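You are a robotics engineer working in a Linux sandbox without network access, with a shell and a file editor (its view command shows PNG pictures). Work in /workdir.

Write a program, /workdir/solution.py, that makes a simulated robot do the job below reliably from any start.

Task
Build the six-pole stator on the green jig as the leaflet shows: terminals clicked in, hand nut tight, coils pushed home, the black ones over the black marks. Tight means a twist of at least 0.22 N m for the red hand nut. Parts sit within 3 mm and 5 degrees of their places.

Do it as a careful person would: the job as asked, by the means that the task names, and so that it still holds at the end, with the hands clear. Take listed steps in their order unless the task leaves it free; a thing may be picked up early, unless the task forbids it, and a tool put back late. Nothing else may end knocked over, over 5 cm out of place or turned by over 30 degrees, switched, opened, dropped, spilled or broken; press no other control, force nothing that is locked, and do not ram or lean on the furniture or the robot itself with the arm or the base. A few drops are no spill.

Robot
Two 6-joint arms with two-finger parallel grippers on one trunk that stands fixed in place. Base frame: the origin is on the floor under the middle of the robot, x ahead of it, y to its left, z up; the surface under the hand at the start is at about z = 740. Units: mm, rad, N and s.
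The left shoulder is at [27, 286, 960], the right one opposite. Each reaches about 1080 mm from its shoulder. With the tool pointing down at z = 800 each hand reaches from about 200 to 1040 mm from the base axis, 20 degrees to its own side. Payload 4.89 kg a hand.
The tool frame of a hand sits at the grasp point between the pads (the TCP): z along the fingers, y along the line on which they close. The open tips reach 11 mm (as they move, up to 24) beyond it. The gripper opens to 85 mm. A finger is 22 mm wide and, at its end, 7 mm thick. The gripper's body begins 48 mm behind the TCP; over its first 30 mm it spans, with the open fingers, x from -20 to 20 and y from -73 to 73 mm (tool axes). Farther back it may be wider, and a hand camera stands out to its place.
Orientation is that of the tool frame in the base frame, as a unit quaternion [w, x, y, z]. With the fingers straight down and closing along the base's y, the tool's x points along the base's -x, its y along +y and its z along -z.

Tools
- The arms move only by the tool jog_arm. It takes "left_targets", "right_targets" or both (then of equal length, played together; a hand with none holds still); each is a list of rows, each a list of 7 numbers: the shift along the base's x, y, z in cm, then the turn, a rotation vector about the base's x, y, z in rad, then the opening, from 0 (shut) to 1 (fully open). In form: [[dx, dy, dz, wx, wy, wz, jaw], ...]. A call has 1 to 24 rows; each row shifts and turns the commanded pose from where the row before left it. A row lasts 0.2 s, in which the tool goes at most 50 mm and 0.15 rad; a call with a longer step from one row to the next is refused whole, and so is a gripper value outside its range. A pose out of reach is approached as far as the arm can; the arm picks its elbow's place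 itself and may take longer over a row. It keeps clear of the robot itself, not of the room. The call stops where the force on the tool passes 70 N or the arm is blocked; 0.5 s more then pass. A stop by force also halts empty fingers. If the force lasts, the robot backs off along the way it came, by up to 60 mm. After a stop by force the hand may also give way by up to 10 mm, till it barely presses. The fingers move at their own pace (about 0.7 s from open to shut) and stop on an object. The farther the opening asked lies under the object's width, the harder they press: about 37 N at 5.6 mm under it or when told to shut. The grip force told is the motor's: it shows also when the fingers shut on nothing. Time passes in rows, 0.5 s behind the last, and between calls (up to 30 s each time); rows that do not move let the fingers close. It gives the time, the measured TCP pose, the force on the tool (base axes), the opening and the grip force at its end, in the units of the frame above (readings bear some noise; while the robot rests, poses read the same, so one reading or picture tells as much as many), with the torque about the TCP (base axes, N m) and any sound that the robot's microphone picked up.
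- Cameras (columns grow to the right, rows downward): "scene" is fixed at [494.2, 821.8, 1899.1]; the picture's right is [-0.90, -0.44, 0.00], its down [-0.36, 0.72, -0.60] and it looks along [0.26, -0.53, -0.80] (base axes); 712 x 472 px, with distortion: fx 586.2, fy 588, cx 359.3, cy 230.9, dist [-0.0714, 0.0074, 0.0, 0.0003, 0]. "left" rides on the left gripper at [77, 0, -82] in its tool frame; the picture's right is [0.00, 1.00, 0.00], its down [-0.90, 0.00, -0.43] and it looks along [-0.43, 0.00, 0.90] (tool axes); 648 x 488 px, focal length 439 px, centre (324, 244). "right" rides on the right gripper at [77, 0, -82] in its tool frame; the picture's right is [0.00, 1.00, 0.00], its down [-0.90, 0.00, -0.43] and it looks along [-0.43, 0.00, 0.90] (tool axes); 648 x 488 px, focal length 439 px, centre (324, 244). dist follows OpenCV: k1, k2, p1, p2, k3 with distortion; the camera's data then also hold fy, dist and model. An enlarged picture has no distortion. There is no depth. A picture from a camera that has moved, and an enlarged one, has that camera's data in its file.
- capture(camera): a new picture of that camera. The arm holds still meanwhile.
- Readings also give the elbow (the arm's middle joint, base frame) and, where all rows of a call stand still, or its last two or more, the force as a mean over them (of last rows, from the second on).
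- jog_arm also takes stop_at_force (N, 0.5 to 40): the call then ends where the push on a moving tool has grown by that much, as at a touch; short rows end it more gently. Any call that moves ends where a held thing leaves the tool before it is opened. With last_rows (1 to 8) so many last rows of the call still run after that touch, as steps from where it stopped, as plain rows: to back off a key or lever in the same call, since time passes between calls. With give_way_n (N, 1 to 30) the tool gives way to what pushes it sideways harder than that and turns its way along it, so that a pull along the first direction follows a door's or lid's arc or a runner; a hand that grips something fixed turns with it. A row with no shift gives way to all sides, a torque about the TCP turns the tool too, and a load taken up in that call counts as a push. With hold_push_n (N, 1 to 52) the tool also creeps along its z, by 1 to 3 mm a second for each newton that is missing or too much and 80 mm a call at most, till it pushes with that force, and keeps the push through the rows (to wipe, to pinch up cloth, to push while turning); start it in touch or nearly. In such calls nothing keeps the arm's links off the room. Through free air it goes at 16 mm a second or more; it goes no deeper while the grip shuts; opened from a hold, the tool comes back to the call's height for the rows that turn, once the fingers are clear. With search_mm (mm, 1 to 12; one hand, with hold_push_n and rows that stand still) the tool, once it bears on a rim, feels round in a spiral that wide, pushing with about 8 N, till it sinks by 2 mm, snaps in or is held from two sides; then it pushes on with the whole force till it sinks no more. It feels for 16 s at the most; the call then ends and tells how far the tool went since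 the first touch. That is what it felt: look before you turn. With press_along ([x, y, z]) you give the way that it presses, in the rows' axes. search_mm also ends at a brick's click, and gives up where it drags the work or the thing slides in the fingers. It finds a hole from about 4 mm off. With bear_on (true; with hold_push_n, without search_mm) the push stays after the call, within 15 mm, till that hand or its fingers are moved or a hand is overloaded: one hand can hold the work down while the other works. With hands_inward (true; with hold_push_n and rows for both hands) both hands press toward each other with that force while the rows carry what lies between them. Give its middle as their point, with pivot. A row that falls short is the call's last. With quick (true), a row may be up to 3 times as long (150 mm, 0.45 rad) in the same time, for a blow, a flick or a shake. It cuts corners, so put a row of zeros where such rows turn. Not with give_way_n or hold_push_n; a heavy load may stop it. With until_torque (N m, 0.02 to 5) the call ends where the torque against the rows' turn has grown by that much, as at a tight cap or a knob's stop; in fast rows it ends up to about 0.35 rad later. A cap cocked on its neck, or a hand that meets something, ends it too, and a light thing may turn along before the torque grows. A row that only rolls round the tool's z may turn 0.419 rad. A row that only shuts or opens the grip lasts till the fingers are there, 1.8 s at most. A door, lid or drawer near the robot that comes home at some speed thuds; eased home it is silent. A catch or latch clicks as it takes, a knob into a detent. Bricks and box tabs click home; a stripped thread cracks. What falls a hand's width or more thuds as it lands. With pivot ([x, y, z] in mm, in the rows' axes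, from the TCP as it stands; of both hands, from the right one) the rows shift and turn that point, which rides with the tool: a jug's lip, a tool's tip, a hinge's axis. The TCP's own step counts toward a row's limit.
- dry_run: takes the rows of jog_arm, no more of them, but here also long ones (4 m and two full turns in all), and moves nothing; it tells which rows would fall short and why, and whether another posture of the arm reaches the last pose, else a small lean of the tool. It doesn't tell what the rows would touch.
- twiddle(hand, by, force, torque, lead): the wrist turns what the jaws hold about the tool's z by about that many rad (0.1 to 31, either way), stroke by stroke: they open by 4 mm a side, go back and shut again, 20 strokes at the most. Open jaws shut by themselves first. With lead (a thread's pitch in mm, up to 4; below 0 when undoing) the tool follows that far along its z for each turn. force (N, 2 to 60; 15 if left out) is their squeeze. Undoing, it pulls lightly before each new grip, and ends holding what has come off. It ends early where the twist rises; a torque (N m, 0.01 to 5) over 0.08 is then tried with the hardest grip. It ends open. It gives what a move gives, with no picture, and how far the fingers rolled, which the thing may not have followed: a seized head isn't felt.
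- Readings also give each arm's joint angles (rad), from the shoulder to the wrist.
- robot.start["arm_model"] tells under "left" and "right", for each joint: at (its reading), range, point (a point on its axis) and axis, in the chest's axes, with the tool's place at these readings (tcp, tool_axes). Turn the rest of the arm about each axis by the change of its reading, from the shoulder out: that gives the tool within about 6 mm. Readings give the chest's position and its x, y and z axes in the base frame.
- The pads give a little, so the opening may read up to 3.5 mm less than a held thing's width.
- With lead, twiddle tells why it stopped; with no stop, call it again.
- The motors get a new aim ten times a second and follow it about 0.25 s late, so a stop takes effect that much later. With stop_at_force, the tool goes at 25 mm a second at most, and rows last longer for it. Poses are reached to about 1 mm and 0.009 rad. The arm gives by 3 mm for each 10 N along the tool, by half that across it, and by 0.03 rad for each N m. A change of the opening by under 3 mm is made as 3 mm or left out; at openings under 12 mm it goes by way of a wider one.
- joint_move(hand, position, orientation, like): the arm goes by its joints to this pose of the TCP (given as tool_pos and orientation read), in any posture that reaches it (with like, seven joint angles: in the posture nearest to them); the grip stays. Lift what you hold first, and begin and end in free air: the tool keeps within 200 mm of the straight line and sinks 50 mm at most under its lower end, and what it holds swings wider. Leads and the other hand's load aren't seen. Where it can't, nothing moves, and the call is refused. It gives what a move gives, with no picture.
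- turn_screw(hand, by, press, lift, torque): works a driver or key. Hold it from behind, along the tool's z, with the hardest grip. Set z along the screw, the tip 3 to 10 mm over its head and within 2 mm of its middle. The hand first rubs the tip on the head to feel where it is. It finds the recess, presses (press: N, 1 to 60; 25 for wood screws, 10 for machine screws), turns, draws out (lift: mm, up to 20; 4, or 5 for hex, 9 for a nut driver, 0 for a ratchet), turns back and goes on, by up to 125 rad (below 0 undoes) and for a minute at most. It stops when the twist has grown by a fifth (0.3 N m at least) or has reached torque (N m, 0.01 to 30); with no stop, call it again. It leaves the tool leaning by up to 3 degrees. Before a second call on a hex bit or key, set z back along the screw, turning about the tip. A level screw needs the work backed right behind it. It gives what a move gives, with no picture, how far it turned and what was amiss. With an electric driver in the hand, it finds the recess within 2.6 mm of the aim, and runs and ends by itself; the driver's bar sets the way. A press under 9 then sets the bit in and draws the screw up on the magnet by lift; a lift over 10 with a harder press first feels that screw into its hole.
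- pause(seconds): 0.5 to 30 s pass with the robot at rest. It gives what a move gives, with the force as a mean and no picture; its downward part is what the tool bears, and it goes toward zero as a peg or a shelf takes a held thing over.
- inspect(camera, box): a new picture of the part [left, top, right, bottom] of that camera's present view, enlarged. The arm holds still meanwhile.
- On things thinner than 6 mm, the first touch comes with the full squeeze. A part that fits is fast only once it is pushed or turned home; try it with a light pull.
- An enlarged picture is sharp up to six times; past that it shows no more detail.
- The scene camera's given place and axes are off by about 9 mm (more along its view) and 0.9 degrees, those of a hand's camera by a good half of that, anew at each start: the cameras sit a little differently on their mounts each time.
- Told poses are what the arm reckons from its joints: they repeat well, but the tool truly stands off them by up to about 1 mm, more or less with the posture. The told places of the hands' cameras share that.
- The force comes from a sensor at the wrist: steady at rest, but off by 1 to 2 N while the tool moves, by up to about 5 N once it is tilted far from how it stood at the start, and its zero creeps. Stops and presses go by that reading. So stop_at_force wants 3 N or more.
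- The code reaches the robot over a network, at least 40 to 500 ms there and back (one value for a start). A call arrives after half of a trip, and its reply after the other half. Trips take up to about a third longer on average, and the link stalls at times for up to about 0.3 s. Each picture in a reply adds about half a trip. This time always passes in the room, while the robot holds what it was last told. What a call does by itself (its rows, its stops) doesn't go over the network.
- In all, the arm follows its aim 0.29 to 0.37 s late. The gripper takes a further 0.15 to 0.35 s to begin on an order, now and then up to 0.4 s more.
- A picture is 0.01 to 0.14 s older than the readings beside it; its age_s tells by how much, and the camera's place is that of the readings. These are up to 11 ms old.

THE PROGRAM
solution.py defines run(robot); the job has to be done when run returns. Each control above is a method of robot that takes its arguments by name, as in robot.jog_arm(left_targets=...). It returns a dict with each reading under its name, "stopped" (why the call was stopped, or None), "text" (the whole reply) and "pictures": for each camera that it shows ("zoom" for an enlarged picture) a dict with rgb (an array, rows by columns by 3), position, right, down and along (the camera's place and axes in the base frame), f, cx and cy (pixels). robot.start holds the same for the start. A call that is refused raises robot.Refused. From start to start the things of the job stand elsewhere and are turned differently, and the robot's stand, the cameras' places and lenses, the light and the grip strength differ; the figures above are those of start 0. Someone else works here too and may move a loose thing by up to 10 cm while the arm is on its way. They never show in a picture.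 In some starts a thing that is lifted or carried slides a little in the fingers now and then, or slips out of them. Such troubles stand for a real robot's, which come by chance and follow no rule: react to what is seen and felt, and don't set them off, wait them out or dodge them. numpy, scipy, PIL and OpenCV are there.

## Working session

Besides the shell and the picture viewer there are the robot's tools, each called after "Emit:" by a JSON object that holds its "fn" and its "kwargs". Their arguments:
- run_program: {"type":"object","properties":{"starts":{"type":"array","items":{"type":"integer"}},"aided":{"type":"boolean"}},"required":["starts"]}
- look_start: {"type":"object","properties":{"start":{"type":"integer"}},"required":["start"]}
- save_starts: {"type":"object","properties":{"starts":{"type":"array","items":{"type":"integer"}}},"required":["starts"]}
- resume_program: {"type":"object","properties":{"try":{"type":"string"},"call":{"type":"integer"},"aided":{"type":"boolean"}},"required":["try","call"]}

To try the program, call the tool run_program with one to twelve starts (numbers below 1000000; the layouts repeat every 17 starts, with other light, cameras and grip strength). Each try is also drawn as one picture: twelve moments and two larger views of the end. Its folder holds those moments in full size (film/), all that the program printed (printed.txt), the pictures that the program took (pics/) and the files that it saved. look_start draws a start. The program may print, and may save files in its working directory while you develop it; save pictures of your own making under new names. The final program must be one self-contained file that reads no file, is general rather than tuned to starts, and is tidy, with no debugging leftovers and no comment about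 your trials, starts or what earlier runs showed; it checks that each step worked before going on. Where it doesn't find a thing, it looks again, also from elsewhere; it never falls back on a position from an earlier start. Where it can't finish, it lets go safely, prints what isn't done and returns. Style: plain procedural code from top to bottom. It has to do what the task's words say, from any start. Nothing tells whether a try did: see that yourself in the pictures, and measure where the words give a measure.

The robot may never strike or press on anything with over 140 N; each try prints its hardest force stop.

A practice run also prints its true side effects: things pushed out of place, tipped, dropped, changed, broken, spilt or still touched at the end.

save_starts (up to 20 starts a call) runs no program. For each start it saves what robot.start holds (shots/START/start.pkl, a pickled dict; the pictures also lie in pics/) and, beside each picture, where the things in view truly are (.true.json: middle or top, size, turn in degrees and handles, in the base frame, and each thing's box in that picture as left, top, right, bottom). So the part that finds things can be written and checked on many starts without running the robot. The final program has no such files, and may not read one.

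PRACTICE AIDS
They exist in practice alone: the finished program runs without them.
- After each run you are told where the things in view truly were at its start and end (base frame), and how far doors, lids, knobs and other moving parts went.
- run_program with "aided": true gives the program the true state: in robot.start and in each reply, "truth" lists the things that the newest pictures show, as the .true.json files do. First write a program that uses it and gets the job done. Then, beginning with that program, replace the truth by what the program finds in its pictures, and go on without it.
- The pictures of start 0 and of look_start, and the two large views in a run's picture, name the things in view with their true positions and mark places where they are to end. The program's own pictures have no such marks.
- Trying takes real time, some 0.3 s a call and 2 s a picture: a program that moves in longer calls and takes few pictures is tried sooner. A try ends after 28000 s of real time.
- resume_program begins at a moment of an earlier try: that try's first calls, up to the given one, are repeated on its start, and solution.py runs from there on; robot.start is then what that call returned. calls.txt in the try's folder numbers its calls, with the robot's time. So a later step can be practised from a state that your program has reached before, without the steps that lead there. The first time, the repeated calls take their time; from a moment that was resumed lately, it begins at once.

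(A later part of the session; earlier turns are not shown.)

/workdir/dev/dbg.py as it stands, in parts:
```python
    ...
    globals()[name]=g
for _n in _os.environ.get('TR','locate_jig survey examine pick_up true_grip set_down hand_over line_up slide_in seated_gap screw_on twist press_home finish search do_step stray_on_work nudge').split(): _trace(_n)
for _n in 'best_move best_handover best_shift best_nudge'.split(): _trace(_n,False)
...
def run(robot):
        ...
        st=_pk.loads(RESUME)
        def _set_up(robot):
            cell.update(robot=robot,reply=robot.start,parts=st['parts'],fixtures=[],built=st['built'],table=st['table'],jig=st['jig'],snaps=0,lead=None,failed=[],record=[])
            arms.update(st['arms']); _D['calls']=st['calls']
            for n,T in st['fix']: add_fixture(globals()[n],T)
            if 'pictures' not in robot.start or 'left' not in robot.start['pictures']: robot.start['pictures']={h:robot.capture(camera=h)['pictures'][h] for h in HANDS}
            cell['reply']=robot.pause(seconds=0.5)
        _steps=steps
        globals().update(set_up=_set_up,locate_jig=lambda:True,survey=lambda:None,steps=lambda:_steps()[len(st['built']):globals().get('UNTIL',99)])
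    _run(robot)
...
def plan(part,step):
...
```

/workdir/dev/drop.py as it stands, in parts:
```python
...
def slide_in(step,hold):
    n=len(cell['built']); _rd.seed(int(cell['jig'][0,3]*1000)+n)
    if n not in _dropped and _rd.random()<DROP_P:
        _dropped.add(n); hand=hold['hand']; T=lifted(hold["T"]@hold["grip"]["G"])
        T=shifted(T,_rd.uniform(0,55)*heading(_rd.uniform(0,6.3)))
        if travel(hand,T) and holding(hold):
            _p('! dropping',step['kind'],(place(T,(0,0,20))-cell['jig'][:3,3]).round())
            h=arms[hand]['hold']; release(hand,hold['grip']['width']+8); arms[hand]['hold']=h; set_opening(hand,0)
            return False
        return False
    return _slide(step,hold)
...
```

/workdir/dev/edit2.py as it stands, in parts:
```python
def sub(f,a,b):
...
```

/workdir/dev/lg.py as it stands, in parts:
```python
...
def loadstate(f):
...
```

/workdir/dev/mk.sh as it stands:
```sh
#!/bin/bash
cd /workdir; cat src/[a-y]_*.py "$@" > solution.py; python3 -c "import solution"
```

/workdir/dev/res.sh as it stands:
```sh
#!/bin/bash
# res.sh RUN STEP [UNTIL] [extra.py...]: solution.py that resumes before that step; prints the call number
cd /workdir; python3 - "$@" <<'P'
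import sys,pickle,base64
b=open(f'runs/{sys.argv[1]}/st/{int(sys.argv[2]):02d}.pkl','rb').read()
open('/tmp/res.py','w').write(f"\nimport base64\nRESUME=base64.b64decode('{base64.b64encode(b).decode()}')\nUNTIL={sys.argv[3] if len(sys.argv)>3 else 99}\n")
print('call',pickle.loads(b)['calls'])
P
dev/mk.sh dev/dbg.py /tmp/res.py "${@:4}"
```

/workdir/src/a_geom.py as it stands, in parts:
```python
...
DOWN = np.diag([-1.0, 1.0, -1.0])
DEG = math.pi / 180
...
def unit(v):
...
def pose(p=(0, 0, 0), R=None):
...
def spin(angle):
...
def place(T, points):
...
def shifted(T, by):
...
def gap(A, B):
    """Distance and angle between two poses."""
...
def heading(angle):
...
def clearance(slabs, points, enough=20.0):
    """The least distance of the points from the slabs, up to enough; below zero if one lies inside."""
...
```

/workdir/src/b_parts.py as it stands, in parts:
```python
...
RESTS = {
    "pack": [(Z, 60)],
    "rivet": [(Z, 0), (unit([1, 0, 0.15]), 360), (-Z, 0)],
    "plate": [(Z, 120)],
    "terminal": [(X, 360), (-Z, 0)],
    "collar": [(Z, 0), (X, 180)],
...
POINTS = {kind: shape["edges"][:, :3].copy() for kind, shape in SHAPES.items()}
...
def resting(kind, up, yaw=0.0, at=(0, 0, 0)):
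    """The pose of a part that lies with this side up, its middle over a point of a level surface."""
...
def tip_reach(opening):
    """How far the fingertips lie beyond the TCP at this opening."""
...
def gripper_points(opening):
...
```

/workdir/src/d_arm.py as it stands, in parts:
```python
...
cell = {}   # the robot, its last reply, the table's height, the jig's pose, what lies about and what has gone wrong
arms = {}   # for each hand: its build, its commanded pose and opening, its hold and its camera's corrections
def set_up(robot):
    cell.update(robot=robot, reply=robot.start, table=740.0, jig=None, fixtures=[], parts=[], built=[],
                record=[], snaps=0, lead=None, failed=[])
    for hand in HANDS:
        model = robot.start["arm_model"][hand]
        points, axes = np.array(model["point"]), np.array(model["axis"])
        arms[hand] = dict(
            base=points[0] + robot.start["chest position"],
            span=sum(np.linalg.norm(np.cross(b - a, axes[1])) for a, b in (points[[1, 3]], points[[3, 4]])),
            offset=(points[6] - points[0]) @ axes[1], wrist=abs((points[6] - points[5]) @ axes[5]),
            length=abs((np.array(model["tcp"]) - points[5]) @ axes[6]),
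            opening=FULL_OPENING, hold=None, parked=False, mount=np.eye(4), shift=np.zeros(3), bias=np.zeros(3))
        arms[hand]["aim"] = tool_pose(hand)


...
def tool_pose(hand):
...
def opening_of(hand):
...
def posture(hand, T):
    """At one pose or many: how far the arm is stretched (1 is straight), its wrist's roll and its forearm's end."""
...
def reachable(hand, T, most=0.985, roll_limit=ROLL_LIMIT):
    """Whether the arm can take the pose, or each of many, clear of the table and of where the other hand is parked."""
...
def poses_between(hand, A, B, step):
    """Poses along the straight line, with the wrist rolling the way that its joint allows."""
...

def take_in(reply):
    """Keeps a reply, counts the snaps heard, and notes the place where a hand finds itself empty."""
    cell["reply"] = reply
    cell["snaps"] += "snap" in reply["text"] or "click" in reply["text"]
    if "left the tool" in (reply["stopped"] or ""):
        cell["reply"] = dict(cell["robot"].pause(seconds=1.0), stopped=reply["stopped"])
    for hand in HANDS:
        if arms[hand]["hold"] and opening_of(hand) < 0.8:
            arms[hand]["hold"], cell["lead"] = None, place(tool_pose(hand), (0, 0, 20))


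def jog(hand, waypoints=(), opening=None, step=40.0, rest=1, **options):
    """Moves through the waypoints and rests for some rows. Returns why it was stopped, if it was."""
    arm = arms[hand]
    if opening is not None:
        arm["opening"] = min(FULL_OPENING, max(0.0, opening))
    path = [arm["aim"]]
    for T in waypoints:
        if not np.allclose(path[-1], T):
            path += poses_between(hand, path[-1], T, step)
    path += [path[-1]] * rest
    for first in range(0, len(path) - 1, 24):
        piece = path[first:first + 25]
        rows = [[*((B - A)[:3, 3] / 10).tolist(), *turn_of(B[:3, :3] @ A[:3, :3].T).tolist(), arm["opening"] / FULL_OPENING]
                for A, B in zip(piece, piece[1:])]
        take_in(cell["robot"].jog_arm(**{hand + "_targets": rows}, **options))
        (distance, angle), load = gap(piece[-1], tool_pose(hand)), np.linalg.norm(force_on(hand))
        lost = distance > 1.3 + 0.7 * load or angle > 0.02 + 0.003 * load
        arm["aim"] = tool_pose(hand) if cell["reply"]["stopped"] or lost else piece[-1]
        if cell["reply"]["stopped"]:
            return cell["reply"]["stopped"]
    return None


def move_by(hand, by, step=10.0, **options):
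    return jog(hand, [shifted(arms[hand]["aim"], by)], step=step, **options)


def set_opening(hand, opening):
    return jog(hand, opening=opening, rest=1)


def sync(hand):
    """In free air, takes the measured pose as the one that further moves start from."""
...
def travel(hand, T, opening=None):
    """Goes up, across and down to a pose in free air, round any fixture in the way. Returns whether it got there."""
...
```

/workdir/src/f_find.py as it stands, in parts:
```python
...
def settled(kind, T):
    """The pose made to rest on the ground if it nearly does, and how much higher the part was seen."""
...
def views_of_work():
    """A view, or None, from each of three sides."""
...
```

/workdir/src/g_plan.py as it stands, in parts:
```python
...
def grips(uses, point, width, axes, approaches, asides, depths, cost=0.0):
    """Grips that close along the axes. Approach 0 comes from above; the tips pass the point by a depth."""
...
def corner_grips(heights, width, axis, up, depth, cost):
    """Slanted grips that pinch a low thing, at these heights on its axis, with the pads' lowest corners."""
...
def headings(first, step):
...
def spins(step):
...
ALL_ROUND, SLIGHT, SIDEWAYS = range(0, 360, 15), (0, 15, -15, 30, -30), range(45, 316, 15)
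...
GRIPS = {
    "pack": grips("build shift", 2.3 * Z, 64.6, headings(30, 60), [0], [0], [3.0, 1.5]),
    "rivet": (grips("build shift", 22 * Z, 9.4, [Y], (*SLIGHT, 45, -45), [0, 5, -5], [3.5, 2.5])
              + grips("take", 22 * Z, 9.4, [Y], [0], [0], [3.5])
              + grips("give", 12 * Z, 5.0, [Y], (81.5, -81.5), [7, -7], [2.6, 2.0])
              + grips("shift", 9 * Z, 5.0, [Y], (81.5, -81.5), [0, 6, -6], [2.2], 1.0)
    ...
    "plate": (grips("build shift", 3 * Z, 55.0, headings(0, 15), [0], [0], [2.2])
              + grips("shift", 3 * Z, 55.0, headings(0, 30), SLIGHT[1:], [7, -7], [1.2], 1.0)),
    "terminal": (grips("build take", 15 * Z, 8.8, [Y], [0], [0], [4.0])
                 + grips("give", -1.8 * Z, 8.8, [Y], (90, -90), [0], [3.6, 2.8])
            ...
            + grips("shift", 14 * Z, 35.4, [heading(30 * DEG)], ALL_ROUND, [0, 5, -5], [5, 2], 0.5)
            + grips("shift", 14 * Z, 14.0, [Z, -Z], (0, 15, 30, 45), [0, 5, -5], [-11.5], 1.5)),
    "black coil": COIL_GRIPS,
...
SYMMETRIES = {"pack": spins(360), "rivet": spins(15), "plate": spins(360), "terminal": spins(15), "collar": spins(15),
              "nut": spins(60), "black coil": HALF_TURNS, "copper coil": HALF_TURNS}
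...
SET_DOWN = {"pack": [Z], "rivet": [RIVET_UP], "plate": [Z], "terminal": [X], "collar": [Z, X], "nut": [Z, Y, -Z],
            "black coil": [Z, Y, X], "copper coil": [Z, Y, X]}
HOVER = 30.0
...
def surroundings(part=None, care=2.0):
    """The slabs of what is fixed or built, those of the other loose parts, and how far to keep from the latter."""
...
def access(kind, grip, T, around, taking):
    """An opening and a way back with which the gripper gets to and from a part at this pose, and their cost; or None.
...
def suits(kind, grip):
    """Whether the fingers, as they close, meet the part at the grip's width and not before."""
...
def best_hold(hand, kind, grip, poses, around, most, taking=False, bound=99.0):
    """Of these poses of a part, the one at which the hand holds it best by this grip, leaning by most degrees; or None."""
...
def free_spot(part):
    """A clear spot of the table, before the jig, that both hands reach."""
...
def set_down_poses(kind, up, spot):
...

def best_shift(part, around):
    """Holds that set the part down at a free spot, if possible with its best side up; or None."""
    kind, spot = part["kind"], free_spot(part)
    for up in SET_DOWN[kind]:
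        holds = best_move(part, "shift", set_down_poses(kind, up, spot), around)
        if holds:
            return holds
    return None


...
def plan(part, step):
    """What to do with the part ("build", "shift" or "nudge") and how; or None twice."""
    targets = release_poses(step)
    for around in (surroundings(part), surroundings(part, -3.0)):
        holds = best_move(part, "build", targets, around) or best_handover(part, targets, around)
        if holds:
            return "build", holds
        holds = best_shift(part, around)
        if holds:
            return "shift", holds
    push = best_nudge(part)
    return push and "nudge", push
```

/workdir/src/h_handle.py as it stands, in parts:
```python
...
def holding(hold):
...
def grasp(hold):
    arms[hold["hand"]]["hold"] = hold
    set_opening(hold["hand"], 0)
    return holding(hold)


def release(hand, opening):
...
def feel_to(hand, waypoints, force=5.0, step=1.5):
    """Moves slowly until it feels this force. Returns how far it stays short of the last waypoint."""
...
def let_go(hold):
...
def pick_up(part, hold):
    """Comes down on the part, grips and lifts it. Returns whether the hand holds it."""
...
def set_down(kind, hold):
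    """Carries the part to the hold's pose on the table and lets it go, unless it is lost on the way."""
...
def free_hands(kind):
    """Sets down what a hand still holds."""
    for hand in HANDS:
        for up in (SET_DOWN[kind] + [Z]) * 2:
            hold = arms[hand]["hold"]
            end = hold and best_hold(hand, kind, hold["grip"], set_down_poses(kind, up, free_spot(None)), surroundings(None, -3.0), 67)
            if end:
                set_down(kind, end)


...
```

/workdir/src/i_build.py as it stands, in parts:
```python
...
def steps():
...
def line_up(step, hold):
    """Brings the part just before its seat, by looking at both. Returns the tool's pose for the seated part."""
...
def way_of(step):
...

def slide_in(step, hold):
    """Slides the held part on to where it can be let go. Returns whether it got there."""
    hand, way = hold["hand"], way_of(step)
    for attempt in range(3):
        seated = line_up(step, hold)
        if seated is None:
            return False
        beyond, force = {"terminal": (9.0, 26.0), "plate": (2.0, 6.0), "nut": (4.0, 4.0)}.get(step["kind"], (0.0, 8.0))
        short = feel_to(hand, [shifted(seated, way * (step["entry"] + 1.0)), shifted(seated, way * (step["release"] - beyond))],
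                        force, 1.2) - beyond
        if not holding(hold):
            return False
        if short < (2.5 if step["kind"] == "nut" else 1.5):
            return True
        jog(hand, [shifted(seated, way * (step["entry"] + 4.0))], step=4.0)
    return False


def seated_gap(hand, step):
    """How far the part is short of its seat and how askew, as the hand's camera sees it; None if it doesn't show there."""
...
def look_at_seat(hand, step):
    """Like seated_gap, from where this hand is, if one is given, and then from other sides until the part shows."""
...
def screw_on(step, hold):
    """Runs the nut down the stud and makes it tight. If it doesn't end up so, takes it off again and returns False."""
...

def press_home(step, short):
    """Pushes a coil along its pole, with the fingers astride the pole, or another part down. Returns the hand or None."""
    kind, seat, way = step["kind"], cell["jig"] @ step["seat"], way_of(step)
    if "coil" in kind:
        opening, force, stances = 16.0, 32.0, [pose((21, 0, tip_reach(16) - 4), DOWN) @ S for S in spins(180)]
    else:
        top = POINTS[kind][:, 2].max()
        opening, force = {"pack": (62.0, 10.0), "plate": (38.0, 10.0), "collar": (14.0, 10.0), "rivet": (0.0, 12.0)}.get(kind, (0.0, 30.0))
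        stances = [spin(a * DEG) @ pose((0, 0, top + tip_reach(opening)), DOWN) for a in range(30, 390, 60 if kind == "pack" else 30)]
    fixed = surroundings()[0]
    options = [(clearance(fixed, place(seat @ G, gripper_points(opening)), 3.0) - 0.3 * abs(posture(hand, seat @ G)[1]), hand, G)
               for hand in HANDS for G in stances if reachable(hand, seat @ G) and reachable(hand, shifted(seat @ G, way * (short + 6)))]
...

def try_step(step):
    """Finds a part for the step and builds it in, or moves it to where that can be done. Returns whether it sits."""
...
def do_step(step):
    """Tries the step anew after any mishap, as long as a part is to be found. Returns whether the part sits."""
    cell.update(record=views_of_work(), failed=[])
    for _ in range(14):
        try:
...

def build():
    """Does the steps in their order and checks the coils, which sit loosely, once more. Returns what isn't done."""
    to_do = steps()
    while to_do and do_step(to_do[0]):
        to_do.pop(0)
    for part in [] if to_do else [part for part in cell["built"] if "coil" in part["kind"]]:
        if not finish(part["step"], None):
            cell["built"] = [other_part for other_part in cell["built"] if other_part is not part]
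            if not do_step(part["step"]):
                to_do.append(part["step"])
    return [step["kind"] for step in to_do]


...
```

```bash
cd /workdir && grep -n "= jog(\|return jog\|if jog\|= move_by\|= set_opening\|snaps" src/*.py | cut -c1-160 && python3 - <<'E'
exec(open('/workdir/dev/edit2.py').read())
f='src/d_arm.py'
sub(f,'''record=[], snaps=0, lead=None''','''record=[], snapped=False, lead=None''')
sub(f,'''def take_in(reply):
    """Keeps a reply, counts the snaps heard, and notes the place where a hand finds itself empty."""
    cell["reply"] = reply
    cell["snaps"] += "snap" in reply["text"] or "click" in reply["text"]
''','''def within_reach(hand, T):
    """The pose, drawn level toward the shoulder if the arm would be stretched out at it."""
    inward = unit((arms[hand]["base"] - place(T, -arms[hand]["length"] * Z)) * [1, 1, 0])
    return next((P for P in (shifted(T, by * inward) for by in range(0, 400, 2)) if posture(hand, P)[0] < 0.995), T)


def take_in(reply):
    """Keeps a reply, and notes a snap that was heard and the place where a hand finds itself empty."""
    cell["reply"] = reply
    cell["snapped"] |= "snap" in reply["text"] or "click" in reply["text"]
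''')
sub(f,'''if arms[hand]["hold"] and opening_of(hand) < 0.8:''','''if arms[hand]["hold"] and opening_of(hand) < arms[hand]["opening"] + 2:''')
sub(f,'''    """Moves through the waypoints and rests for some rows. Returns why it was stopped, if it was."""''','''    """Moves through the waypoints and rests for some rows, unless it is stopped on the way."""''')
sub(f,'''        if not np.allclose(path[-1], T):
            path += poses_between(hand, path[-1], T, step)
''','''        for P in [] if np.allclose(path[-1], T) else poses_between(hand, path[-1], T, step):
            P = within_reach(hand, P)
            path += [P] if gap(path[-1], P)[0] < 48 else poses_between(hand, path[-1], P, step)
''')
sub(f,'''        lost = distance > 1.3 + 0.7 * load or angle > 0.02 + 0.003 * load
        arm["aim"] = tool_pose(hand) if cell["reply"]["stopped"] or lost else piece[-1]
        if cell["reply"]["stopped"]:
            return cell["reply"]["stopped"]
    return None
''','''        stopped = cell["reply"]["stopped"] or "out of reach" in cell["reply"]["text"]
        lost = distance > 1.3 + 0.7 * load or angle > 0.02 + 0.003 * load
        arm["aim"] = tool_pose(hand) if stopped or lost else piece[-1]
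        if stopped:
            break
''')
sub(f,'''    return jog(hand, [shifted(arms[hand]["aim"], by)], step=step, **options)''','''    jog(hand, [shifted(arms[hand]["aim"], by)], step=10.0)''')
sub(f,'''def move_by(hand, by, step=10.0, **options):''','''def move_by(hand, by):''')
sub(f,'''    return jog(hand, opening=opening, rest=1)''','''    jog(hand, opening=opening)''')

f='src/h_handle.py'
sub(f,'''    set_opening(hold["hand"], 0)
''','''    set_opening(hold["hand"], hold["grip"]["width"] - 10)
''')
sub(f,'''    """Sets down what a hand still holds."""
    for hand in HANDS:
        for up in (SET_DOWN[kind] + [Z]) * 2:
            hold = arms[hand]["hold"]
            end = hold and best_hold(hand, kind, hold["grip"], set_down_poses(kind, up, free_spot(None)), surroundings(None, -3.0), 67)
            if end:
                set_down(kind, end)
''','''    """Sets down what a hand still holds: on a side on which it rests or, failing that, as it hangs in the upright hand."""
    for hand in HANDS:
        for up in SET_DOWN[kind] + [Z]:
            hold = arms[hand]["hold"]
            end = hold and best_hold(hand, kind, hold["grip"], set_down_poses(kind, up, free_spot(None)), surroundings(None, -3.0), 67)
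            if end:
                set_down(kind, end)
        if arms[hand]["hold"]:
            spot = free_spot(None)
            if travel(hand, pose(spot + 100 * Z, DOWN)):
                feel_to(hand, [pose(spot + 15 * Z, DOWN)], 4.0, 2.5)
                release(hand, opening_of(hand) + 13)
                move_by(hand, HOVER * Z)
                cell["lead"] = spot
''')

f='src/g_plan.py'
sub(f,'''    "pack": grips("build shift", 2.3 * Z, 64.6, headings(30, 60), [0], [0], [3.0, 1.5]),''',
'''    "pack": (grips("build shift", 2.3 * Z, 64.6, headings(30, 60), [0], [0], [3.0])
             + grips("build shift", 2.3 * Z, 64.6, headings(30, 60), [0], [0], [1.6], 2.0)),''')
sub(f,'''SLIGHT[1:], [7, -7], [1.2], 1.0)),''','''SLIGHT[1:], [7, -7], [1.2], 1.0)
              + corner_grips([3], 55.0, Y, Z, 2.2, 2.0)),''')
sub(f,'''            + grips("shift", 14 * Z, 14.0, [Z, -Z]''','''            + grips("shift", 14 * Z, 37.0, [X], ALL_ROUND, [0, 5, -5], [5, 2], 0.5)
            + grips("shift", 14 * Z, 14.0, [Z, -Z]''')
sub(f,'''def best_shift(part, around):
    """Holds that set the part down at a free spot, if possible with its best side up; or None."""
    kind, spot = part["kind"], free_spot(part)
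    for up in SET_DOWN[kind]:
''','''def best_shift(part, around, sides):
    """Holds that set the part down at a free spot, with the first of these sides up that can be; or None."""
    kind, spot = part["kind"], free_spot(part)
    for up in sides:
''')
sub(f,'''        holds = best_shift(part, around)
''','''        holds = best_shift(part, around, SET_DOWN[part["kind"]])
''')

f='src/i_build.py'
sub(f,'''def slide_in(step, hold):
    """Slides the held part on to where it can be let go. Returns whether it got there."""
    hand, way = hold["hand"], way_of(step)
    for attempt in range(3):
        seated = line_up(step, hold)
        if seated is None:
            return False
        beyond, force = {"terminal": (9.0, 26.0), "plate": (2.0, 6.0), "nut": (4.0, 4.0)}.get(step["kind"], (0.0, 8.0))
        short = feel_to(hand, [shifted(seated, way * (step["entry"] + 1.0)), shifted(seated, way * (step["release"] - beyond))],
                        force, 1.2) - beyond
        if not holding(hold):
            return False
        if short < (2.5 if step["kind"] == "nut" else 1.5):
            return True
        jog(hand, [shifted(seated, way * (step["entry"] + 4.0))], step=4.0)
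    return False
''','''def slide_in(step, hold):
    """Slides the held part on to where it can be let go; a tight coil firmly. Returns whether it got there."""
    hand, kind, way = hold["hand"], step["kind"], way_of(step)
    beyond, force = {"terminal": (9.0, 26.0), "plate": (2.0, 6.0), "nut": (4.0, 4.0)}.get(kind, (0.0, 8.0))
    for _ in range(3):
        seated = line_up(step, hold)
        if seated is None:
            return False
        goal = shifted(seated, way * (step["release"] - beyond))
        short = feel_to(hand, [shifted(seated, way * (step["entry"] + 1.0)), goal], force, 1.2) - beyond
        if "coil" in kind and 1.5 <= short < 15.0 and holding(hold):
            short = feel_to(hand, [shifted(goal, -2 * way)], 34.0, 1.2) - 8.0
        if not holding(hold):
            return False
        if short < (2.5 if kind == "nut" else 1.5):
            return True
        jog(hand, [shifted(seated, way * (step["entry"] + 4.0))], step=4.0)
    return False
''')
a=open(f).read(); i=a.index('def press_home'); j=a.index('def try_step')
a=a[:i]+'''def take_stance(stances, opening, back):
    """Takes a hand to this far back from the roomiest of these poses at the work. Returns both, or None twice."""
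    fixed = surroundings()[0]
    options = [(clearance(fixed, place(T, gripper_points(opening)), 3.0) - 0.3 * abs(posture(hand, T)[1]) + (hand == "left"), hand, T)
               for hand in HANDS for T in stances if reachable(hand, T) and reachable(hand, shifted(T, back))]
    _, hand, T = max(options, key=lambda option: option[0], default=(0, None, None))
    return (hand, T) if hand and travel(hand, shifted(T, back), opening) else (None, None)


def square_stack():
    """Pinches a pole of the loose stack, so that the packs lie flush when the nut clamps them."""
    stances = [cell["jig"] @ S @ pose((42, 0, tip_reach(11) - 2), DOWN) @ R for S in spins(60) for R in spins(180)]
    hand, T = take_stance(stances, 23.0, HOVER * Z)
    if hand:
        if feel_to(hand, [T], step=2.0) < 2.0:
            set_opening(hand, 4.0)
            set_opening(hand, 23.0)
        move_by(hand, HOVER * Z)
        sync(hand)


def press_home(step, short, harder=0.0):
    """Pushes a coil along its pole, with the fingers astride the pole, or another part down. Returns the hand or None."""
    kind, seat, way = step["kind"], cell["jig"] @ step["seat"], way_of(step)
    if "coil" in kind:
        opening, force, stances = 16.0, 32.0, [pose((21, 0, tip_reach(16) - 4), DOWN) @ S for S in spins(180)]
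    else:
        top = POINTS[kind][:, 2].max()
        opening, force = {"pack": (62.0, 10.0), "plate": (38.0, 10.0), "collar": (14.0, 10.0), "rivet": (0.0, 12.0)}.get(kind, (0.0, 30.0))
        stances = [spin(a * DEG) @ pose((0, 0, top + tip_reach(opening)), DOWN) for a in range(30, 390, 60 if kind == "pack" else 30)]
    hand, T = take_stance([seat @ G for G in stances], opening, way * (short + 6))
    if hand:
        feel_to(hand, [shifted(T, -way * (force + harder) * 0.5)], force + harder, 1.2)
        jog(hand, [shifted(T, way * 4)], step=1.5)
        move_by(hand, (HOVER + 10) * Z)
        sync(hand)
    return hand


def finish(step, hand, home=True):
    """Looks whether the part sits, and presses it if it doesn't, or isn't known to be home. Returns whether it sits."""
    kind = step["kind"]
    for pressed in range(3):
        seen = look_at_seat(hand, step)
        if not seen:
            return False
        short, askew = seen
        home = cell["snapped"] or pressed == 2 if kind == "terminal" else home or pressed
        lenient = pressed == 2 or kind in ("rivet", "nut")
        if home and short < (2.3 if lenient else 1.2) and askew < (4.5 if lenient else 2.5) * DEG:
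            return True
        hand = pressed < 2 and kind != "nut" and press_home(step, max(short, 1.0 if home else 3.0), 8.0 * pressed)
        if not hand:
            return False


def seat_part(step, hold):
    """Brings the held part into its seat and makes it fast. Returns whether it sits."""
    hand, kind = hold["hand"], step["kind"]
    if not slide_in(step, hold):
        if arms[hand]["hold"]:
            cell["failed"].append(hold["T"] @ hold["grip"]["G"])
            return False
        fell_in = kind != "nut" and math.dist(cell["lead"][:2], (cell["jig"] @ step["seat"])[:2, 3]) < 35
        return fell_in and finish(step, None, "coil" not in kind)
    cell["lead"] = cell["jig"][:3, 3]
    if kind == "nut" and not screw_on(step, hold):
        return False
    let_go(hold)
    if "coil" in kind:
        hand = press_home(step, step["release"] + 6) or hand
    return finish(step, hand)


'''+a[j:]
open(f,'w').write(a)
sub(f,'''    cell.update(record=views_of_work(), failed=[])
''','''    cell.update(record=views_of_work(), failed=[], snapped=False)
''')
sub(f,'''def build():
    """Does the steps in their order and checks the coils, which sit loosely, once more. Returns what isn't done."""
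    to_do = steps()
    while to_do and do_step(to_do[0]):
        to_do.pop(0)
    for part in [] if to_do else [part for part in cell["built"] if "coil" in part["kind"]]:
        if not finish(part["step"], None):
            cell["built"] = [other_part for other_part in cell["built"] if other_part is not part]
            if not do_step(part["step"]):
                to_do.append(part["step"])
    return [step["kind"] for step in to_do]
''','''def undo_step(sides):
    """Takes the last part off the work and sets it down with one of these sides up. Returns whether it is off."""
    part = dict(cell["built"].pop(), rise=0.0)
    cell["failed"] = []
    for _ in range(3):
        holds = best_shift(part, surroundings(), sides)
        if holds and pick_up(part, holds[0]):
            set_down(part["kind"], holds[1])
            free_hands(part["kind"])
            return True
        if not look_at_seat(None, part["step"]):
            return True
    cell["built"].append(part)
    return False


def build():
    """Does the steps in their order and checks the coils, which sit loosely, once more. Returns what isn't done.

    The plate looks the same from both sides. If the first terminal won't click, the plate is upside down: it is
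    taken off again and stood on its edge, leaning so that it comes to lie on its other face.
    """
    to_do, unclicked, turn_overs = steps(), [], 0
    while len(cell["built"]) < len(to_do):
        step = to_do[len(cell["built"])]
        if step["kind"] == "nut":
            square_stack()
        if not do_step(step):
            return unclicked + [step["kind"] for step in to_do[len(cell["built"]):]]
        if step["kind"] == "terminal" and not cell["snapped"]:
            if cell["built"][-2]["kind"] == "plate" and turn_overs < 3 and undo_step(SET_DOWN["terminal"]):
                undo_step([unit([side, 0, -slope]) for slope in (0.5, 0.35) for side in (1, -1)])
                turn_overs += 1
            else:
                unclicked.append("a terminal's click")
    loose = []
    for part in [part for part in cell["built"] if "coil" in part["kind"]]:
        if not finish(part["step"], None):
            cell["built"] = [other_part for other_part in cell["built"] if other_part is not part]
            loose += [] if do_step(part["step"]) else [part["kind"]]
    return unclicked + loose
''')
f='dev/dbg.py'
sub(f,'snaps=0,','snapped=False,')
sub(f,"steps=lambda:_steps()[len(st['built']):globals().get('UNTIL',99)]","steps=lambda:_steps()[:globals().get('UNTIL',99)]")
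sub(f,"do_step stray_on_work nudge'","do_step stray_on_work nudge undo_step square_stack'")
sub('dev/drop.py',"set_opening(hand,0)","set_opening(hand,hold['grip']['width']-10)")
E
dev/mk.sh; cat dev/lg.py dev/t_nudge.py
```

```text
src/d_arm.py:19:                record=[], snaps=0, lead=None, failed=[])
src/d_arm.py:81:    """Keeps a reply, counts the snaps heard, and notes the place where a hand finds itself empty."""
src/d_arm.py:83:    cell["snaps"] += "snap" in reply["text"] or "click" in reply["text"]
src/d_arm.py:115:    return jog(hand, [shifted(arms[hand]["aim"], by)], step=step, **options)
src/d_arm.py:119:    return jog(hand, opening=opening, rest=1)
src/i_build.py:183:    hand, kind, snaps = hold["hand"], step["kind"], cell["snaps"]
src/i_build.py:196:    return finish(step, hand, kind != "terminal" or cell["snaps"] > snaps)
import sys,pickle,glob,time
sys.path.insert(0,'/workdir')
for f in sorted(glob.glob('/workdir/src/[a-y]_*.py')): exec(open(f).read())
from PIL import Image
def loadlog(s):
    d=pickle.load(open(f'/workdir/runs/00{7 if s<9 else 8}_start{s}/log.pkl','rb'))
    for v in d['survey']:
        v['T']=v['tool']@CAMERA_MOUNT@d['mount'][v['hand']]; v['fingers']=finger_slabs(v['tool'],85)
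    d['things']={t['name']:t for t in d['truth']}
    return d
def overlay(view,items,k=1,cover=()):
    im=cv2.resize(np.ascontiguousarray(view['rgb']),None,fx=k,fy=k,interpolation=cv2.INTER_CUBIC)
    for shape,T in items:
        P,_=visible_edges(view,shape,T,cover)
        for u,v in (project(view,place(T,P))[0]+0.5)*k-0.5: cv2.circle(im,(int(u*16),int(v*16)),12,(255,0,255),-1,cv2.LINE_AA,4)
    return im
def grid(ims,out,cols=2,scale=1):
    if scale!=1: ims=[cv2.resize(i,None,fx=scale,fy=scale,interpolation=cv2.INTER_AREA) for i in ims]
    h=max(i.shape[0] for i in ims);w=max(i.shape[1] for i in ims)
    W=np.zeros((h*((len(ims)+cols-1)//cols),w*cols,3),np.uint8)
    for n,i in enumerate(ims): W[n//cols*h:n//cols*h+i.shape[0],n%cols*w:n%cols*w+i.shape[1]]=i
    Image.fromarray(W).save(out)
def loadstate(f):
    st=pickle.load(open(f,'rb'))
    cell.update(parts=[dict(p,seen=None) for p in st['parts']],fixtures=[],built=st['built'],table=st['table'],jig=st['jig'],snaps=0,lead=None,failed=[],record=[])
    arms.update(st['arms'])
    for a in arms.values(): a.setdefault('hold',None)
    for n,T in st['fix']: add_fixture(globals()[n],T)
    for v in st.get('views',[]): v['fingers']=finger_slabs(v['tool'],85)
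    return st
import json
def viewof(run,n,opening,st,hand="left"):
    f=[f for f in sorted(glob.glob(f'/workdir/runs/{run}/pics/*.png'),key=lambda f:int(f.split('/')[-1].split('_')[0])) if not f.split('/')[-1].startswith('000')][n]
    p=json.load(open(f[:-3]+'json')); axes=Rotation.from_matrix(np.array([p['right'],p['down'],p['along']]).T).as_matrix()
    tool=pose(np.array(p['position'])+arms[hand]['shift'],axes)@inverse(CAMERA_MOUNT)
    return dict(rgb=np.array(Image.open(f).convert('RGB')),f=p['f'],centre=np.array([p['cx'],p['cy']])-0.5,hand=hand,tool=tool,T=camera_pose(hand,tool),fingers=finger_slabs(tool,opening),id=n,file=f)
__name__='x'; exec(open('/workdir/dev/t_samples.py').read())
n,kind,up={'t':(8,'terminal',X),'r':(4,'rivet',RIVET_UP)}[sys.argv[1]]
rng=np.random.default_rng(int(sys.argv[2]))
for k in range(int(sys.argv[3])):
    loadstate(f'/workdir/runs/015_start{rng.choice([7,8,9,10,11,13,14,15,16])}/st/{n:02d}.pkl'); step=steps()[n]
    while 1:
        r=rng.uniform(34,52); a=rng.uniform(0,6.3); yaw=rng.uniform(0,6.3)
        T=resting(kind,up,yaw,place(cell['jig'],r*heading(a)+JIG_BASE*Z))
        if clearance(surroundings()[0],place(T,POINTS[kind])+0.5*Z,1)>0: break
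    part=dict(kind=kind,T=T,rise=0,share=1); t=time.time(); use,how=plan(part,step); rel=middle_of(part)-cell['jig'][:3,3]
    ex=f"-> r{np.linalg.norm((rel+how['push'])[:2]):.0f}" if use=='nudge' else ''
    print(kind,f'r{r:.0f} a{math.degrees(a)%60:.0f} world{math.degrees(math.atan2(rel[1],rel[0])):.0f} radial{abs(T[:3,2]@unit(rel*[1,1,0])):.1f}',use,describe(use,how),ex,f'{time.time()-t:.0f}s',flush=True)
```

```bash
cd /workdir && sed -i 's/snaps=0,/snapped=False,/' dev/lg.py && head -20 dev/t_samples.py && cat > dev/t_rests.py <<'E'
__name__='x'; exec(open('/workdir/dev/t_samples.py').read())
rng=np.random.default_rng(int(sys.argv[1]))
for kind,n in (('pack',1),('rivet',4),('plate',6),('terminal',8),('collar',10),('nut',11),('black coil',13),('copper coil',16)):
    if len(sys.argv)>2 and kind not in sys.argv[2:]: continue
    for up,_ in RESTS[kind]:
      for rep in range(2):
        loadstate(f'/workdir/runs/015_start{rng.choice([7,8,9,10,11,13,14,15,16])}/st/{n:02d}.pkl'); step=steps()[n]
        while 1:
            T=resting(kind,up,rng.uniform(0,6.3),np.r_[cell['jig'][:2,3]+rng.uniform(110,260)*heading(rng.uniform(0,6.3))[:2],cell['table']])
            a=surroundings()
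            if clearance(a[0]+a[1],place(T,POINTS[kind])+0.5*Z,3)>2: break
        out=[]; t=time.time()
        for k in range(5):
            use,how=plan(dict(kind=kind,T=T,rise=0,share=1),step)
            out.append(f"{use}" + (f"->up{how[1]['T'][2,:3].round(1)}" if use=='shift' else ''))
            if use=='shift': T=settled(kind,how[1]['T'])[0]
            elif use=='nudge': T=shifted(T,how['push'])
            else: break
        print(kind,up.round(1),' '.join(out),f'{time.time()-t:.0f}s',flush=True)
E
timeout 560 python3 dev/t_rests.py 1
```

```text
exec(open('/workdir/dev/lg.py').read())
np.set_printoptions(precision=1,suppress=True,linewidth=170)
def describe(use,how):
    if use in('build','shift'):
        h=how[0]; T=h['T']@h['grip']['G']
        return f"{h['hand']} w{h['grip']['width']} o{h['opening']} tilt{math.degrees(math.acos(min(1,-T[2,2]))):.0f} cost{h['cost']:.1f} back{h.get('back')}"
    if use=='nudge': return f"{how['hand']} o{how['opening']} tilt{math.degrees(math.acos(min(1,-how['T'][2,2]))):.0f} push {how['push']}"
    return ''
if __name__=='__main__':
  for f in sorted(glob.glob('/workdir/dev/poses/*.pkl')):
    s,n=f[:-4].split('_')[-2:]
    if len(sys.argv)>1 and f'{s}:{n}' not in sys.argv[1:]: continue
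    st=loadstate(f'/workdir/runs/014_start{s}/stray/d{n}.pkl'); kind=st['kind']; T=pickle.load(open(f,'rb'))
    T,rise=settled(kind,T); part=dict(kind=kind,T=T,rise=rise,share=1); rel=place(inverse(cell['jig']),middle_of(part))
    if math.hypot(*rel[:2])>125: continue
    step=[x for x in steps()[len(cell['built']):] if x['kind']==kind][0]
    t=time.time(); use,how=plan(part,step)
    print(f"{s}:{n} {kind} r{math.hypot(*rel[:2]):.0f} a{math.degrees(math.atan2(rel[1],rel[0]))%60:.0f} z{rel[2]:.0f} up{T[2,:3]} ->",use,describe(use,how),f'{time.time()-t:.0f}s',flush=True)
pack [0. 0. 1.] build 0s
pack [0. 0. 1.] build 0s
rivet [0. 0. 1.] build 0s
rivet [0. 0. 1.] build 0s
rivet [1.  0.  0.1] build 0s
rivet [1.  0.  0.1] nudge build 12s
rivet [-0. -0. -1.] shift->up[1.  0.  0.1] build 1s
rivet [-0. -0. -1.] shift->up[1.  0.  0.1] build 2s
plate [0. 0. 1.] shift->up[0. 0. 1.] build 1s
plate [0. 0. 1.] build 1s
terminal [1. 0. 0.] build 0s
terminal [1. 0. 0.] build 0s
terminal [-0. -0. -1.] shift->up[1. 0. 0.] build 5s
terminal [-0. -0. -1.] shift->up[1. 0. 0.] build 3s
collar [0. 0. 1.] build 0s
collar [0. 0. 1.] build 1s
collar [1. 0. 0.] shift->up[0. 0. 1.] build 2s
collar [1. 0. 0.] shift->up[0. 0. 1.] build 2s
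nut [0. 0. 1.] build 0s
nut [0. 0. 1.] build 0s
nut [-0. -0. -1.] shift->up[ 0. -1.  0.] shift->up[0. 0. 1.] build 10s
nut [-0. -0. -1.] shift->up[ 0. -1.  0.] shift->up[0. 0. 1.] build 10s
nut [0. 1. 0.] shift->up[ 0.9 -0.5  0. ] shift->up[0. 0. 1.] build 8s
nut [0. 1. 0.] shift->up[0. 0. 1.] build 5s
black coil [0. 0. 1.] build 0s
black coil [0. 0. 1.] build 0s
black coil [0. 1. 0.] shift->up[0. 0. 1.] build 11s
black coil [0. 1. 0.] shift->up[0. 0. 1.] build 9s
black coil [1. 0. 0.] shift->up[0. 0. 1.] build 9s
black coil [1. 0. 0.] shift->up[0. 0. 1.] build 10s
copper coil [0. 0. 1.] build 0s
copper coil [0. 0. 1.] build 0s
copper coil [0. 1. 0.] shift->up[-0.  0. -1.] build 5s
copper coil [0. 1. 0.] shift->up[0. 0. 1.] build 8s
copper coil [1. 0. 0.] shift->up[0. 0. 1.] build 8s
copper coil [1. 0. 0.] shift->up[0. 0. 1.] build 4s
```

```bash
cd /workdir && dev/res.sh 017_start11 7 14
```

```text
call 238
```

Emit:
{"fn": "resume_program", "kwargs": {"try": "017_start11", "call": 238, "aided": true}}

```text
start 11: the program ran to its end; ended at 2071 s after 491 calls; force stops 0; side effects: none; picture: runs/021_start11/film.png
truly, at the start (base frame, mm): lamination pack middle [690.0, 385.0, 756.0], turned -78.0 degrees; lamination pack middle [720.0, 530.0, 756.0], turned -110.0 degrees; lamination pack middle [840.0, 445.0, 756.0], turned -82.0 degrees; copper rivet middle [604.0, 390.0, 752.0], turned -93.0 degrees; copper rivet middle [915.0, 122.0, 752.0], turned -93.0 degrees; copper rivet middle [917.0, 81.0, 752.0], turned 152.0 degrees; copper coil middle [757.0, 71.0, 754.0], turned -173.0 degrees; copper coil middle [886.0, -86.0, 754.0], turned -47.0 degrees; black coil middle [654.0, 20.0, 754.0], turned -101.0 degrees;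 copper coil middle [589.0, 200.0, 754.0], turned -120.0 degrees; copper coil middle [803.0, 350.0, 754.0], turned -47.0 degrees; black coil middle [639.0, -104.0, 754.0], turned 90.0 degrees; terminal plate middle [755.0, -160.0, 757.0], turned -75.0 degrees; clamp collar middle [767.0, -82.0, 750.0], turned 91.0 degrees; brass terminal middle [721.0, -36.0, 744.0], turned 30.0 degrees; brass terminal middle [818.0, -94.0, 744.0], turned -173.0 degrees
truly, at the end (base frame, mm): lamination pack middle [720.0, 200.0, 791.0], turned -90.0 degrees; lamination pack middle [720.0, 200.0, 782.0], turned -90.0 degrees; lamination pack middle [720.0, 200.0, 787.0], turned -90.0 degrees; copper rivet middle [710.0, 218.0, 786.0], turned -134.0 degrees; copper coil middle [757.0, 71.0, 754.0], turned -173.0 degrees; copper coil middle [886.0, -86.0, 754.0], turned -47.0 degrees; black coil middle [720.0, 161.0, 786.0], turned -90.0 degrees; copper coil middle [589.0, 200.0, 754.0], turned -120.0 degrees; copper coil middle [803.0, 350.0, 754.0], turned -47.0 degrees; black coil middle [720.0, 238.0, 786.0], turned 90.0 degrees; terminal plate middle [721.0, 200.0, 797.0], turned 90.0 degrees; clamp collar middle [720.0, 200.0, 810.0], turned 113.0 degrees; brass terminal middle [731.0, 218.0, 804.0], turned -128.0 degrees; brass terminal middle [699.0, 200.0, 804.0], turned 163.0 degrees; brass terminal middle [731.0, 181.0, 804.0], turned 164.0 degrees; red hand nut middle [720.0, 200.0, 830.0], turned 36.0 degrees
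Not done: a terminal's click, a terminal's click, a terminal's click
```

```bash
cd /workdir && grep -v "fit\[" runs/021_start11/trace.txt | awk '/undo_step/{f=1} f' | head -75 | cut -c1-250; grep -n "square_stack" -A7 runs/021_start11/trace.txt | head -8 | cut -c1-200
```

```text
> undo_step ([1. 0. 0.]) t=718.4 call=291
 > best_shift t=718.4 call=291
  > best_move t=718.4 call=291
  < best_move (<left w8.8 o21.8 c3.2 tilt40 tool[740. 163. 824.] G[20.5  0.  28.5]>, <left w8.8 o21.8 c3.3 tilt50 tool[556. -20. 767.] G[20.5  0.  28.5]>) cpu9
 < best_shift (<left w8.8 o21.8 c3.2 tilt40 tool[740. 163. 824.] G[20.5  0.  28.5]>, <left w8.8 o21.8 c3.3 tilt50 tool[556. -20. 767.] G[20.5  0.  28.5]>) cpu9
 > pick_up <terminal [729.9 180.6 805.3] up[0. 0. 1.] s0.00 rise0.00> <left w8.8 o21.8 c3.2 tilt40 tool[740. 163. 824.] G[20.5  0.  28.5]> t=718.4 call=291
  #295 jog_arm left {'stop_at_force': 5.0} pos[741.5, 161.6, 824.0] F[0.5, 1.2, 0.3] M[-0.14, 0.08, 0.03] open 22.1 g0.0 stop=None 
  #296 jog_arm left {} pos[741.5, 161.5, 823.9] F[0.0, 0.8, -0.3] M[-0.03, 0.07, -0.02] open 8.8 g24.9 stop=None 
  #297 jog_arm left {'stop_at_force': 15.0} pos[741.8, 162.3, 853.5] F[0.8, 1.8, 0.1] M[-0.17, 0.11, 0.09] open 8.8 g24.8 stop=None 
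 < pick_up True cpu0
 > set_down terminal <left w8.8 o21.8 c3.3 tilt50 tool[556. -20. 767.] G[20.5  0.  28.5]> t=744.1 call=297
  > true_grip <left w8.8 o21.8 c3.3 tilt50 tool[556. -20. 767.] G[20.5  0.  28.5]> terminal t=751.3 call=299
   held v16 terminal 0.87 slid [-0.4 -0.   0.4] [ 0.   0.2 -0. ]
  < true_grip [21.08 -0.02 28.5 ] r[169.   -0.  -61.8] cpu0
  #301 jog_arm left {'stop_at_force': 4.0} pos[557.3, -20.2, 766.1] F[1.1, 1.3, 3.2] M[-0.2, -0.09, 0.12] open 8.8 g24.4 stop=None 
  #302 jog_arm left {} pos[557.3, -20.2, 766.1] F[1.2, 1.6, 2.3] M[-0.26, -0.15, 0.14] open 21.6 g0.0 stop=None 
 < set_down None cpu0
< undo_step True cpu10
> undo_step ([ 0.89  0.   -0.45], [-0.89  0.   -0.45], [ 0.94  0.   -0.33], [-0.94  0.   -0.33]) t=759.2 call=303
 > best_shift t=759.2 call=303
  > best_move t=759.2 call=303
  < best_move None cpu3
  > best_move t=759.2 call=303
  < best_move None cpu3
  > best_move t=759.2 call=303
  < best_move None cpu3
  > best_move t=759.2 call=303
  < best_move None cpu4
 < best_shift None cpu13
 > seated_gap left <step plate [ 0.  0. 14.]> t=775.4 call=304
 < seated_gap (1.09, 0.00) cpu1
 > best_shift t=775.4 call=305
  > best_move t=775.4 call=305
  < best_move None cpu3
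  > best_move t=775.4 call=305
  < best_move None cpu3
  > best_move t=775.4 call=305
  < best_move None cpu3
  > best_move t=775.4 call=305
  < best_move None cpu4
 < best_shift None cpu13
 > seated_gap left <step plate [ 0.  0. 14.]> t=790.7 call=306
 < seated_gap (1.07, 0.00) cpu1
 > best_shift t=790.7 call=307
  > best_move t=790.7 call=307
  < best_move None cpu4
  > best_move t=790.7 call=307
  < best_move None cpu4
  > best_move t=790.7 call=307
  < best_move None cpu4
  > best_move t=790.7 call=307
  < best_move None cpu4
 < best_shift None cpu15
 > seated_gap left <step plate [ 0.  0. 14.]> t=808.0 call=308
 < seated_gap (1.10, 0.00) cpu0
< undo_step False cpu43
> do_step <step terminal [18. 11. 15.]> t=808.0 call=309
 > examine <terminal [539.3 -11.  746.2] up[1. 0. 0.] s1.01 rise0.00> t=822.1 call=315
 < examine <terminal [539.8 -10.8 745.4] up[ 1. -0.  0.] s1.00 rise0.52> cpu5
 > best_move t=836.2 call=321
 < best_move None cpu0
 > best_handover t=836.2 call=321
 < best_handover (<right w8.8 o21.8 c0.2 tilt0 tool[530.  -5. 766.] G[-20.6   0.   -1.8]>, <None w8.8 oNone c0.0 tilt45 tool[549.  25. 876.] G[ 0.   0.  35.2]>, <left w8.8 o21.8 c0.1 tilt0 tool[730. 181. 831.] G[ 0.   0.  35.2]>) cpu0
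 > pick_up <terminal [539.8 -10.8 745.4] up[ 1. -0.  0.] s1.00 rise0.52> <right w8.8 o21.8 c0.2 tilt0 tool[530.  -5. 766.] G[-20.6   0.   -1.8]> t=836.2 call=321
  #324 jog_arm right {'stop_at_force': 5.0} pos[531.0, -4.3, 765.5] F[-0.1, 1.9, 0.4] M[-0.27, -0.03, 0.04] open 22.1 g0.0 stop=None 
  #325 jog_arm right {} pos[531.0, -4.3, 765.4] F[-0.3, 2.0, 0.6] M[-0.3, -0.06, 0.04] open 8.8 g24.8 stop=None 
  #326 jog_arm right {'stop_at_force': 15.0} pos[531.1, -4.3, 794.8] F[0.5, 1.9, -0.1] M[-0.28, 0.08, 0.01] open 8.8 g25.0 stop=None 
 < pick_up True cpu0
 > hand_over terminal <right w8.8 o21.8 c0.2 tilt0 tool[530.  -5. 766.] G[-20.6   0.   -1.8]> <None w8.8 oNone c0.0 tilt45 tool[549.  25. 876.] G[ 0.   0.  35.2]> <left w8.8 o21.8 c0.1 tilt0 tool[730. 181. 831.] G[ 0.   0.  35.2]> t=854.3 call=326
  > true_grip <right w8.8 o21.8 c0.2 tilt0 tool[530.  -5. 766.] G[-20.6   0.   -1.8]> terminal t=861.6 call=328
   held v27 terminal 0.87 slid [-0.1  0.1 -1.1] [-0.   1.  -0.4]
  < true_grip [-19.53  -0.1   -1.87] r[ 0.3 89.   0.3] cpu1
  #331 jog_arm left {} pos[550.1, 68.3, 915.9] F[-0.9, -1.5, -1.0] M[-0.03, -0.24, 0.15] open 20.4 g0.0 stop=None 
  #336 jog_arm left {'stop_at_force': 5.0} pos[550.8, 27.0, 874.0] F[-1.3, -1.3, -0.6] M[-0.01, -0.28, 0.19] open 20.4 g0.0 stop=None 
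  #337 jog_arm left {} pos[550.9, 27.0, 874.0] F[-0.7, -1.5, -0.4] M[0.04, -0.32, 0.24] open 8.8 g24.9 stop=None 
830:> square_stack t=1617.0 call=617
831- #619 jog_arm left {'stop_at_force': 5.0} pos[756.5, 178.9, 802.9] F[0.8, 0.8, 0.7] M[-0.13, 0.08, -0.02] open 22.9 g0.1 stop=None 
832- #620 jog_arm left {} pos[756.4, 178.8, 802.8] F[1.1, 0.2, 0.2] M[-0.15, 0.16, 0.0] open 12.0 g19.2 stop=None 
833- #621 jog_arm left {} pos[756.4, 178.8, 802.8] F[1.1, 0.8, 0.5] M[-0.14, 0.13, -0.02] open 22.9 g0.1 stop=None 
834:< square_stack None cpu0
835-> do_step <step nut [ 0.  0. 40.]> t=1629.0 call=622
836- > examine <nut [894.7 -30.5 751.1] up[-0. -0.  1.] s0.92 rise0.00> t=1642.7 call=628
837-  fit[triangulated] nut v121 share 0.94 moved [-0.   -0.   -0.01] [-0.  0. -0.]
```

```bash
cd /workdir && cat > dev/t_flip.py <<'E'
__name__='x'; exec(open('/workdir/dev/t_samples.py').read())
loadstate('/workdir/runs/017_start11/st/07.pkl')
part=dict(cell['built'].pop(),rise=0); around=surroundings(); spot=free_spot(part); print(spot)
for g in GRIPS['plate'][-20:]:
    ang=math.degrees(math.atan2(g['G'][0,2],-g['G'][2,2]))
    out=[]
    for hand in HANDS:
        s=best_hold(hand,'plate',g,part['T']@SYMMETRIES['plate'],around,67,True)
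        e=[bool(best_hold(hand,'plate',g,set_down_poses('plate',unit([side,0,-sl]),spot),around,67)) for sl in(.5,.35) for side in(1,-1)]
        out.append((bool(s),e))
    print(round(ang),suits('plate',g),bool(access('plate',g,part['T'],around,True)),out)
E
python3 dev/t_flip.py
```

```text
[539.3 -11.  741. ]
-25 True False [(False, [False, False, False, False]), (False, [False, False, False, False])]
25 True False [(False, [False, False, False, False]), (False, [False, False, False, False])]
-40 True False [(False, [False, False, False, False]), (False, [False, False, False, False])]
40 True False [(False, [False, False, False, False]), (False, [False, False, False, False])]
-50 True False [(False, [False, False, False, False]), (False, [False, False, False, False])]
50 True False [(False, [False, True, False, True]), (False, [False, True, False, True])]
-58 True False [(False, [False, False, False, False]), (False, [False, False, False, False])]
58 True False [(False, [False, True, False, True]), (False, [False, True, False, True])]
-65 True False [(False, [False, False, True, False]), (False, [False, False, True, False])]
65 True False [(False, [False, True, False, True]), (False, [False, True, False, True])]
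-25 True False [(False, [False, False, False, False]), (False, [False, False, False, False])]
25 True False [(False, [False, False, False, False]), (False, [False, False, False, False])]
-40 True False [(False, [False, False, False, False]), (False, [False, False, False, False])]
40 True False [(False, [False, False, False, False]), (False, [False, False, False, False])]
-50 True False [(False, [True, False, True, False]), (False, [True, False, True, False])]
50 True False [(False, [False, False, False, False]), (False, [False, False, False, False])]
-58 True False [(False, [True, False, True, False]), (False, [True, False, True, False])]
58 True False [(False, [False, False, False, False]), (False, [False, False, False, False])]
-65 True False [(False, [True, False, True, False]), (False, [True, False, True, False])]
65 True False [(False, [False, False, False, True]), (False, [False, False, False, True])]
```

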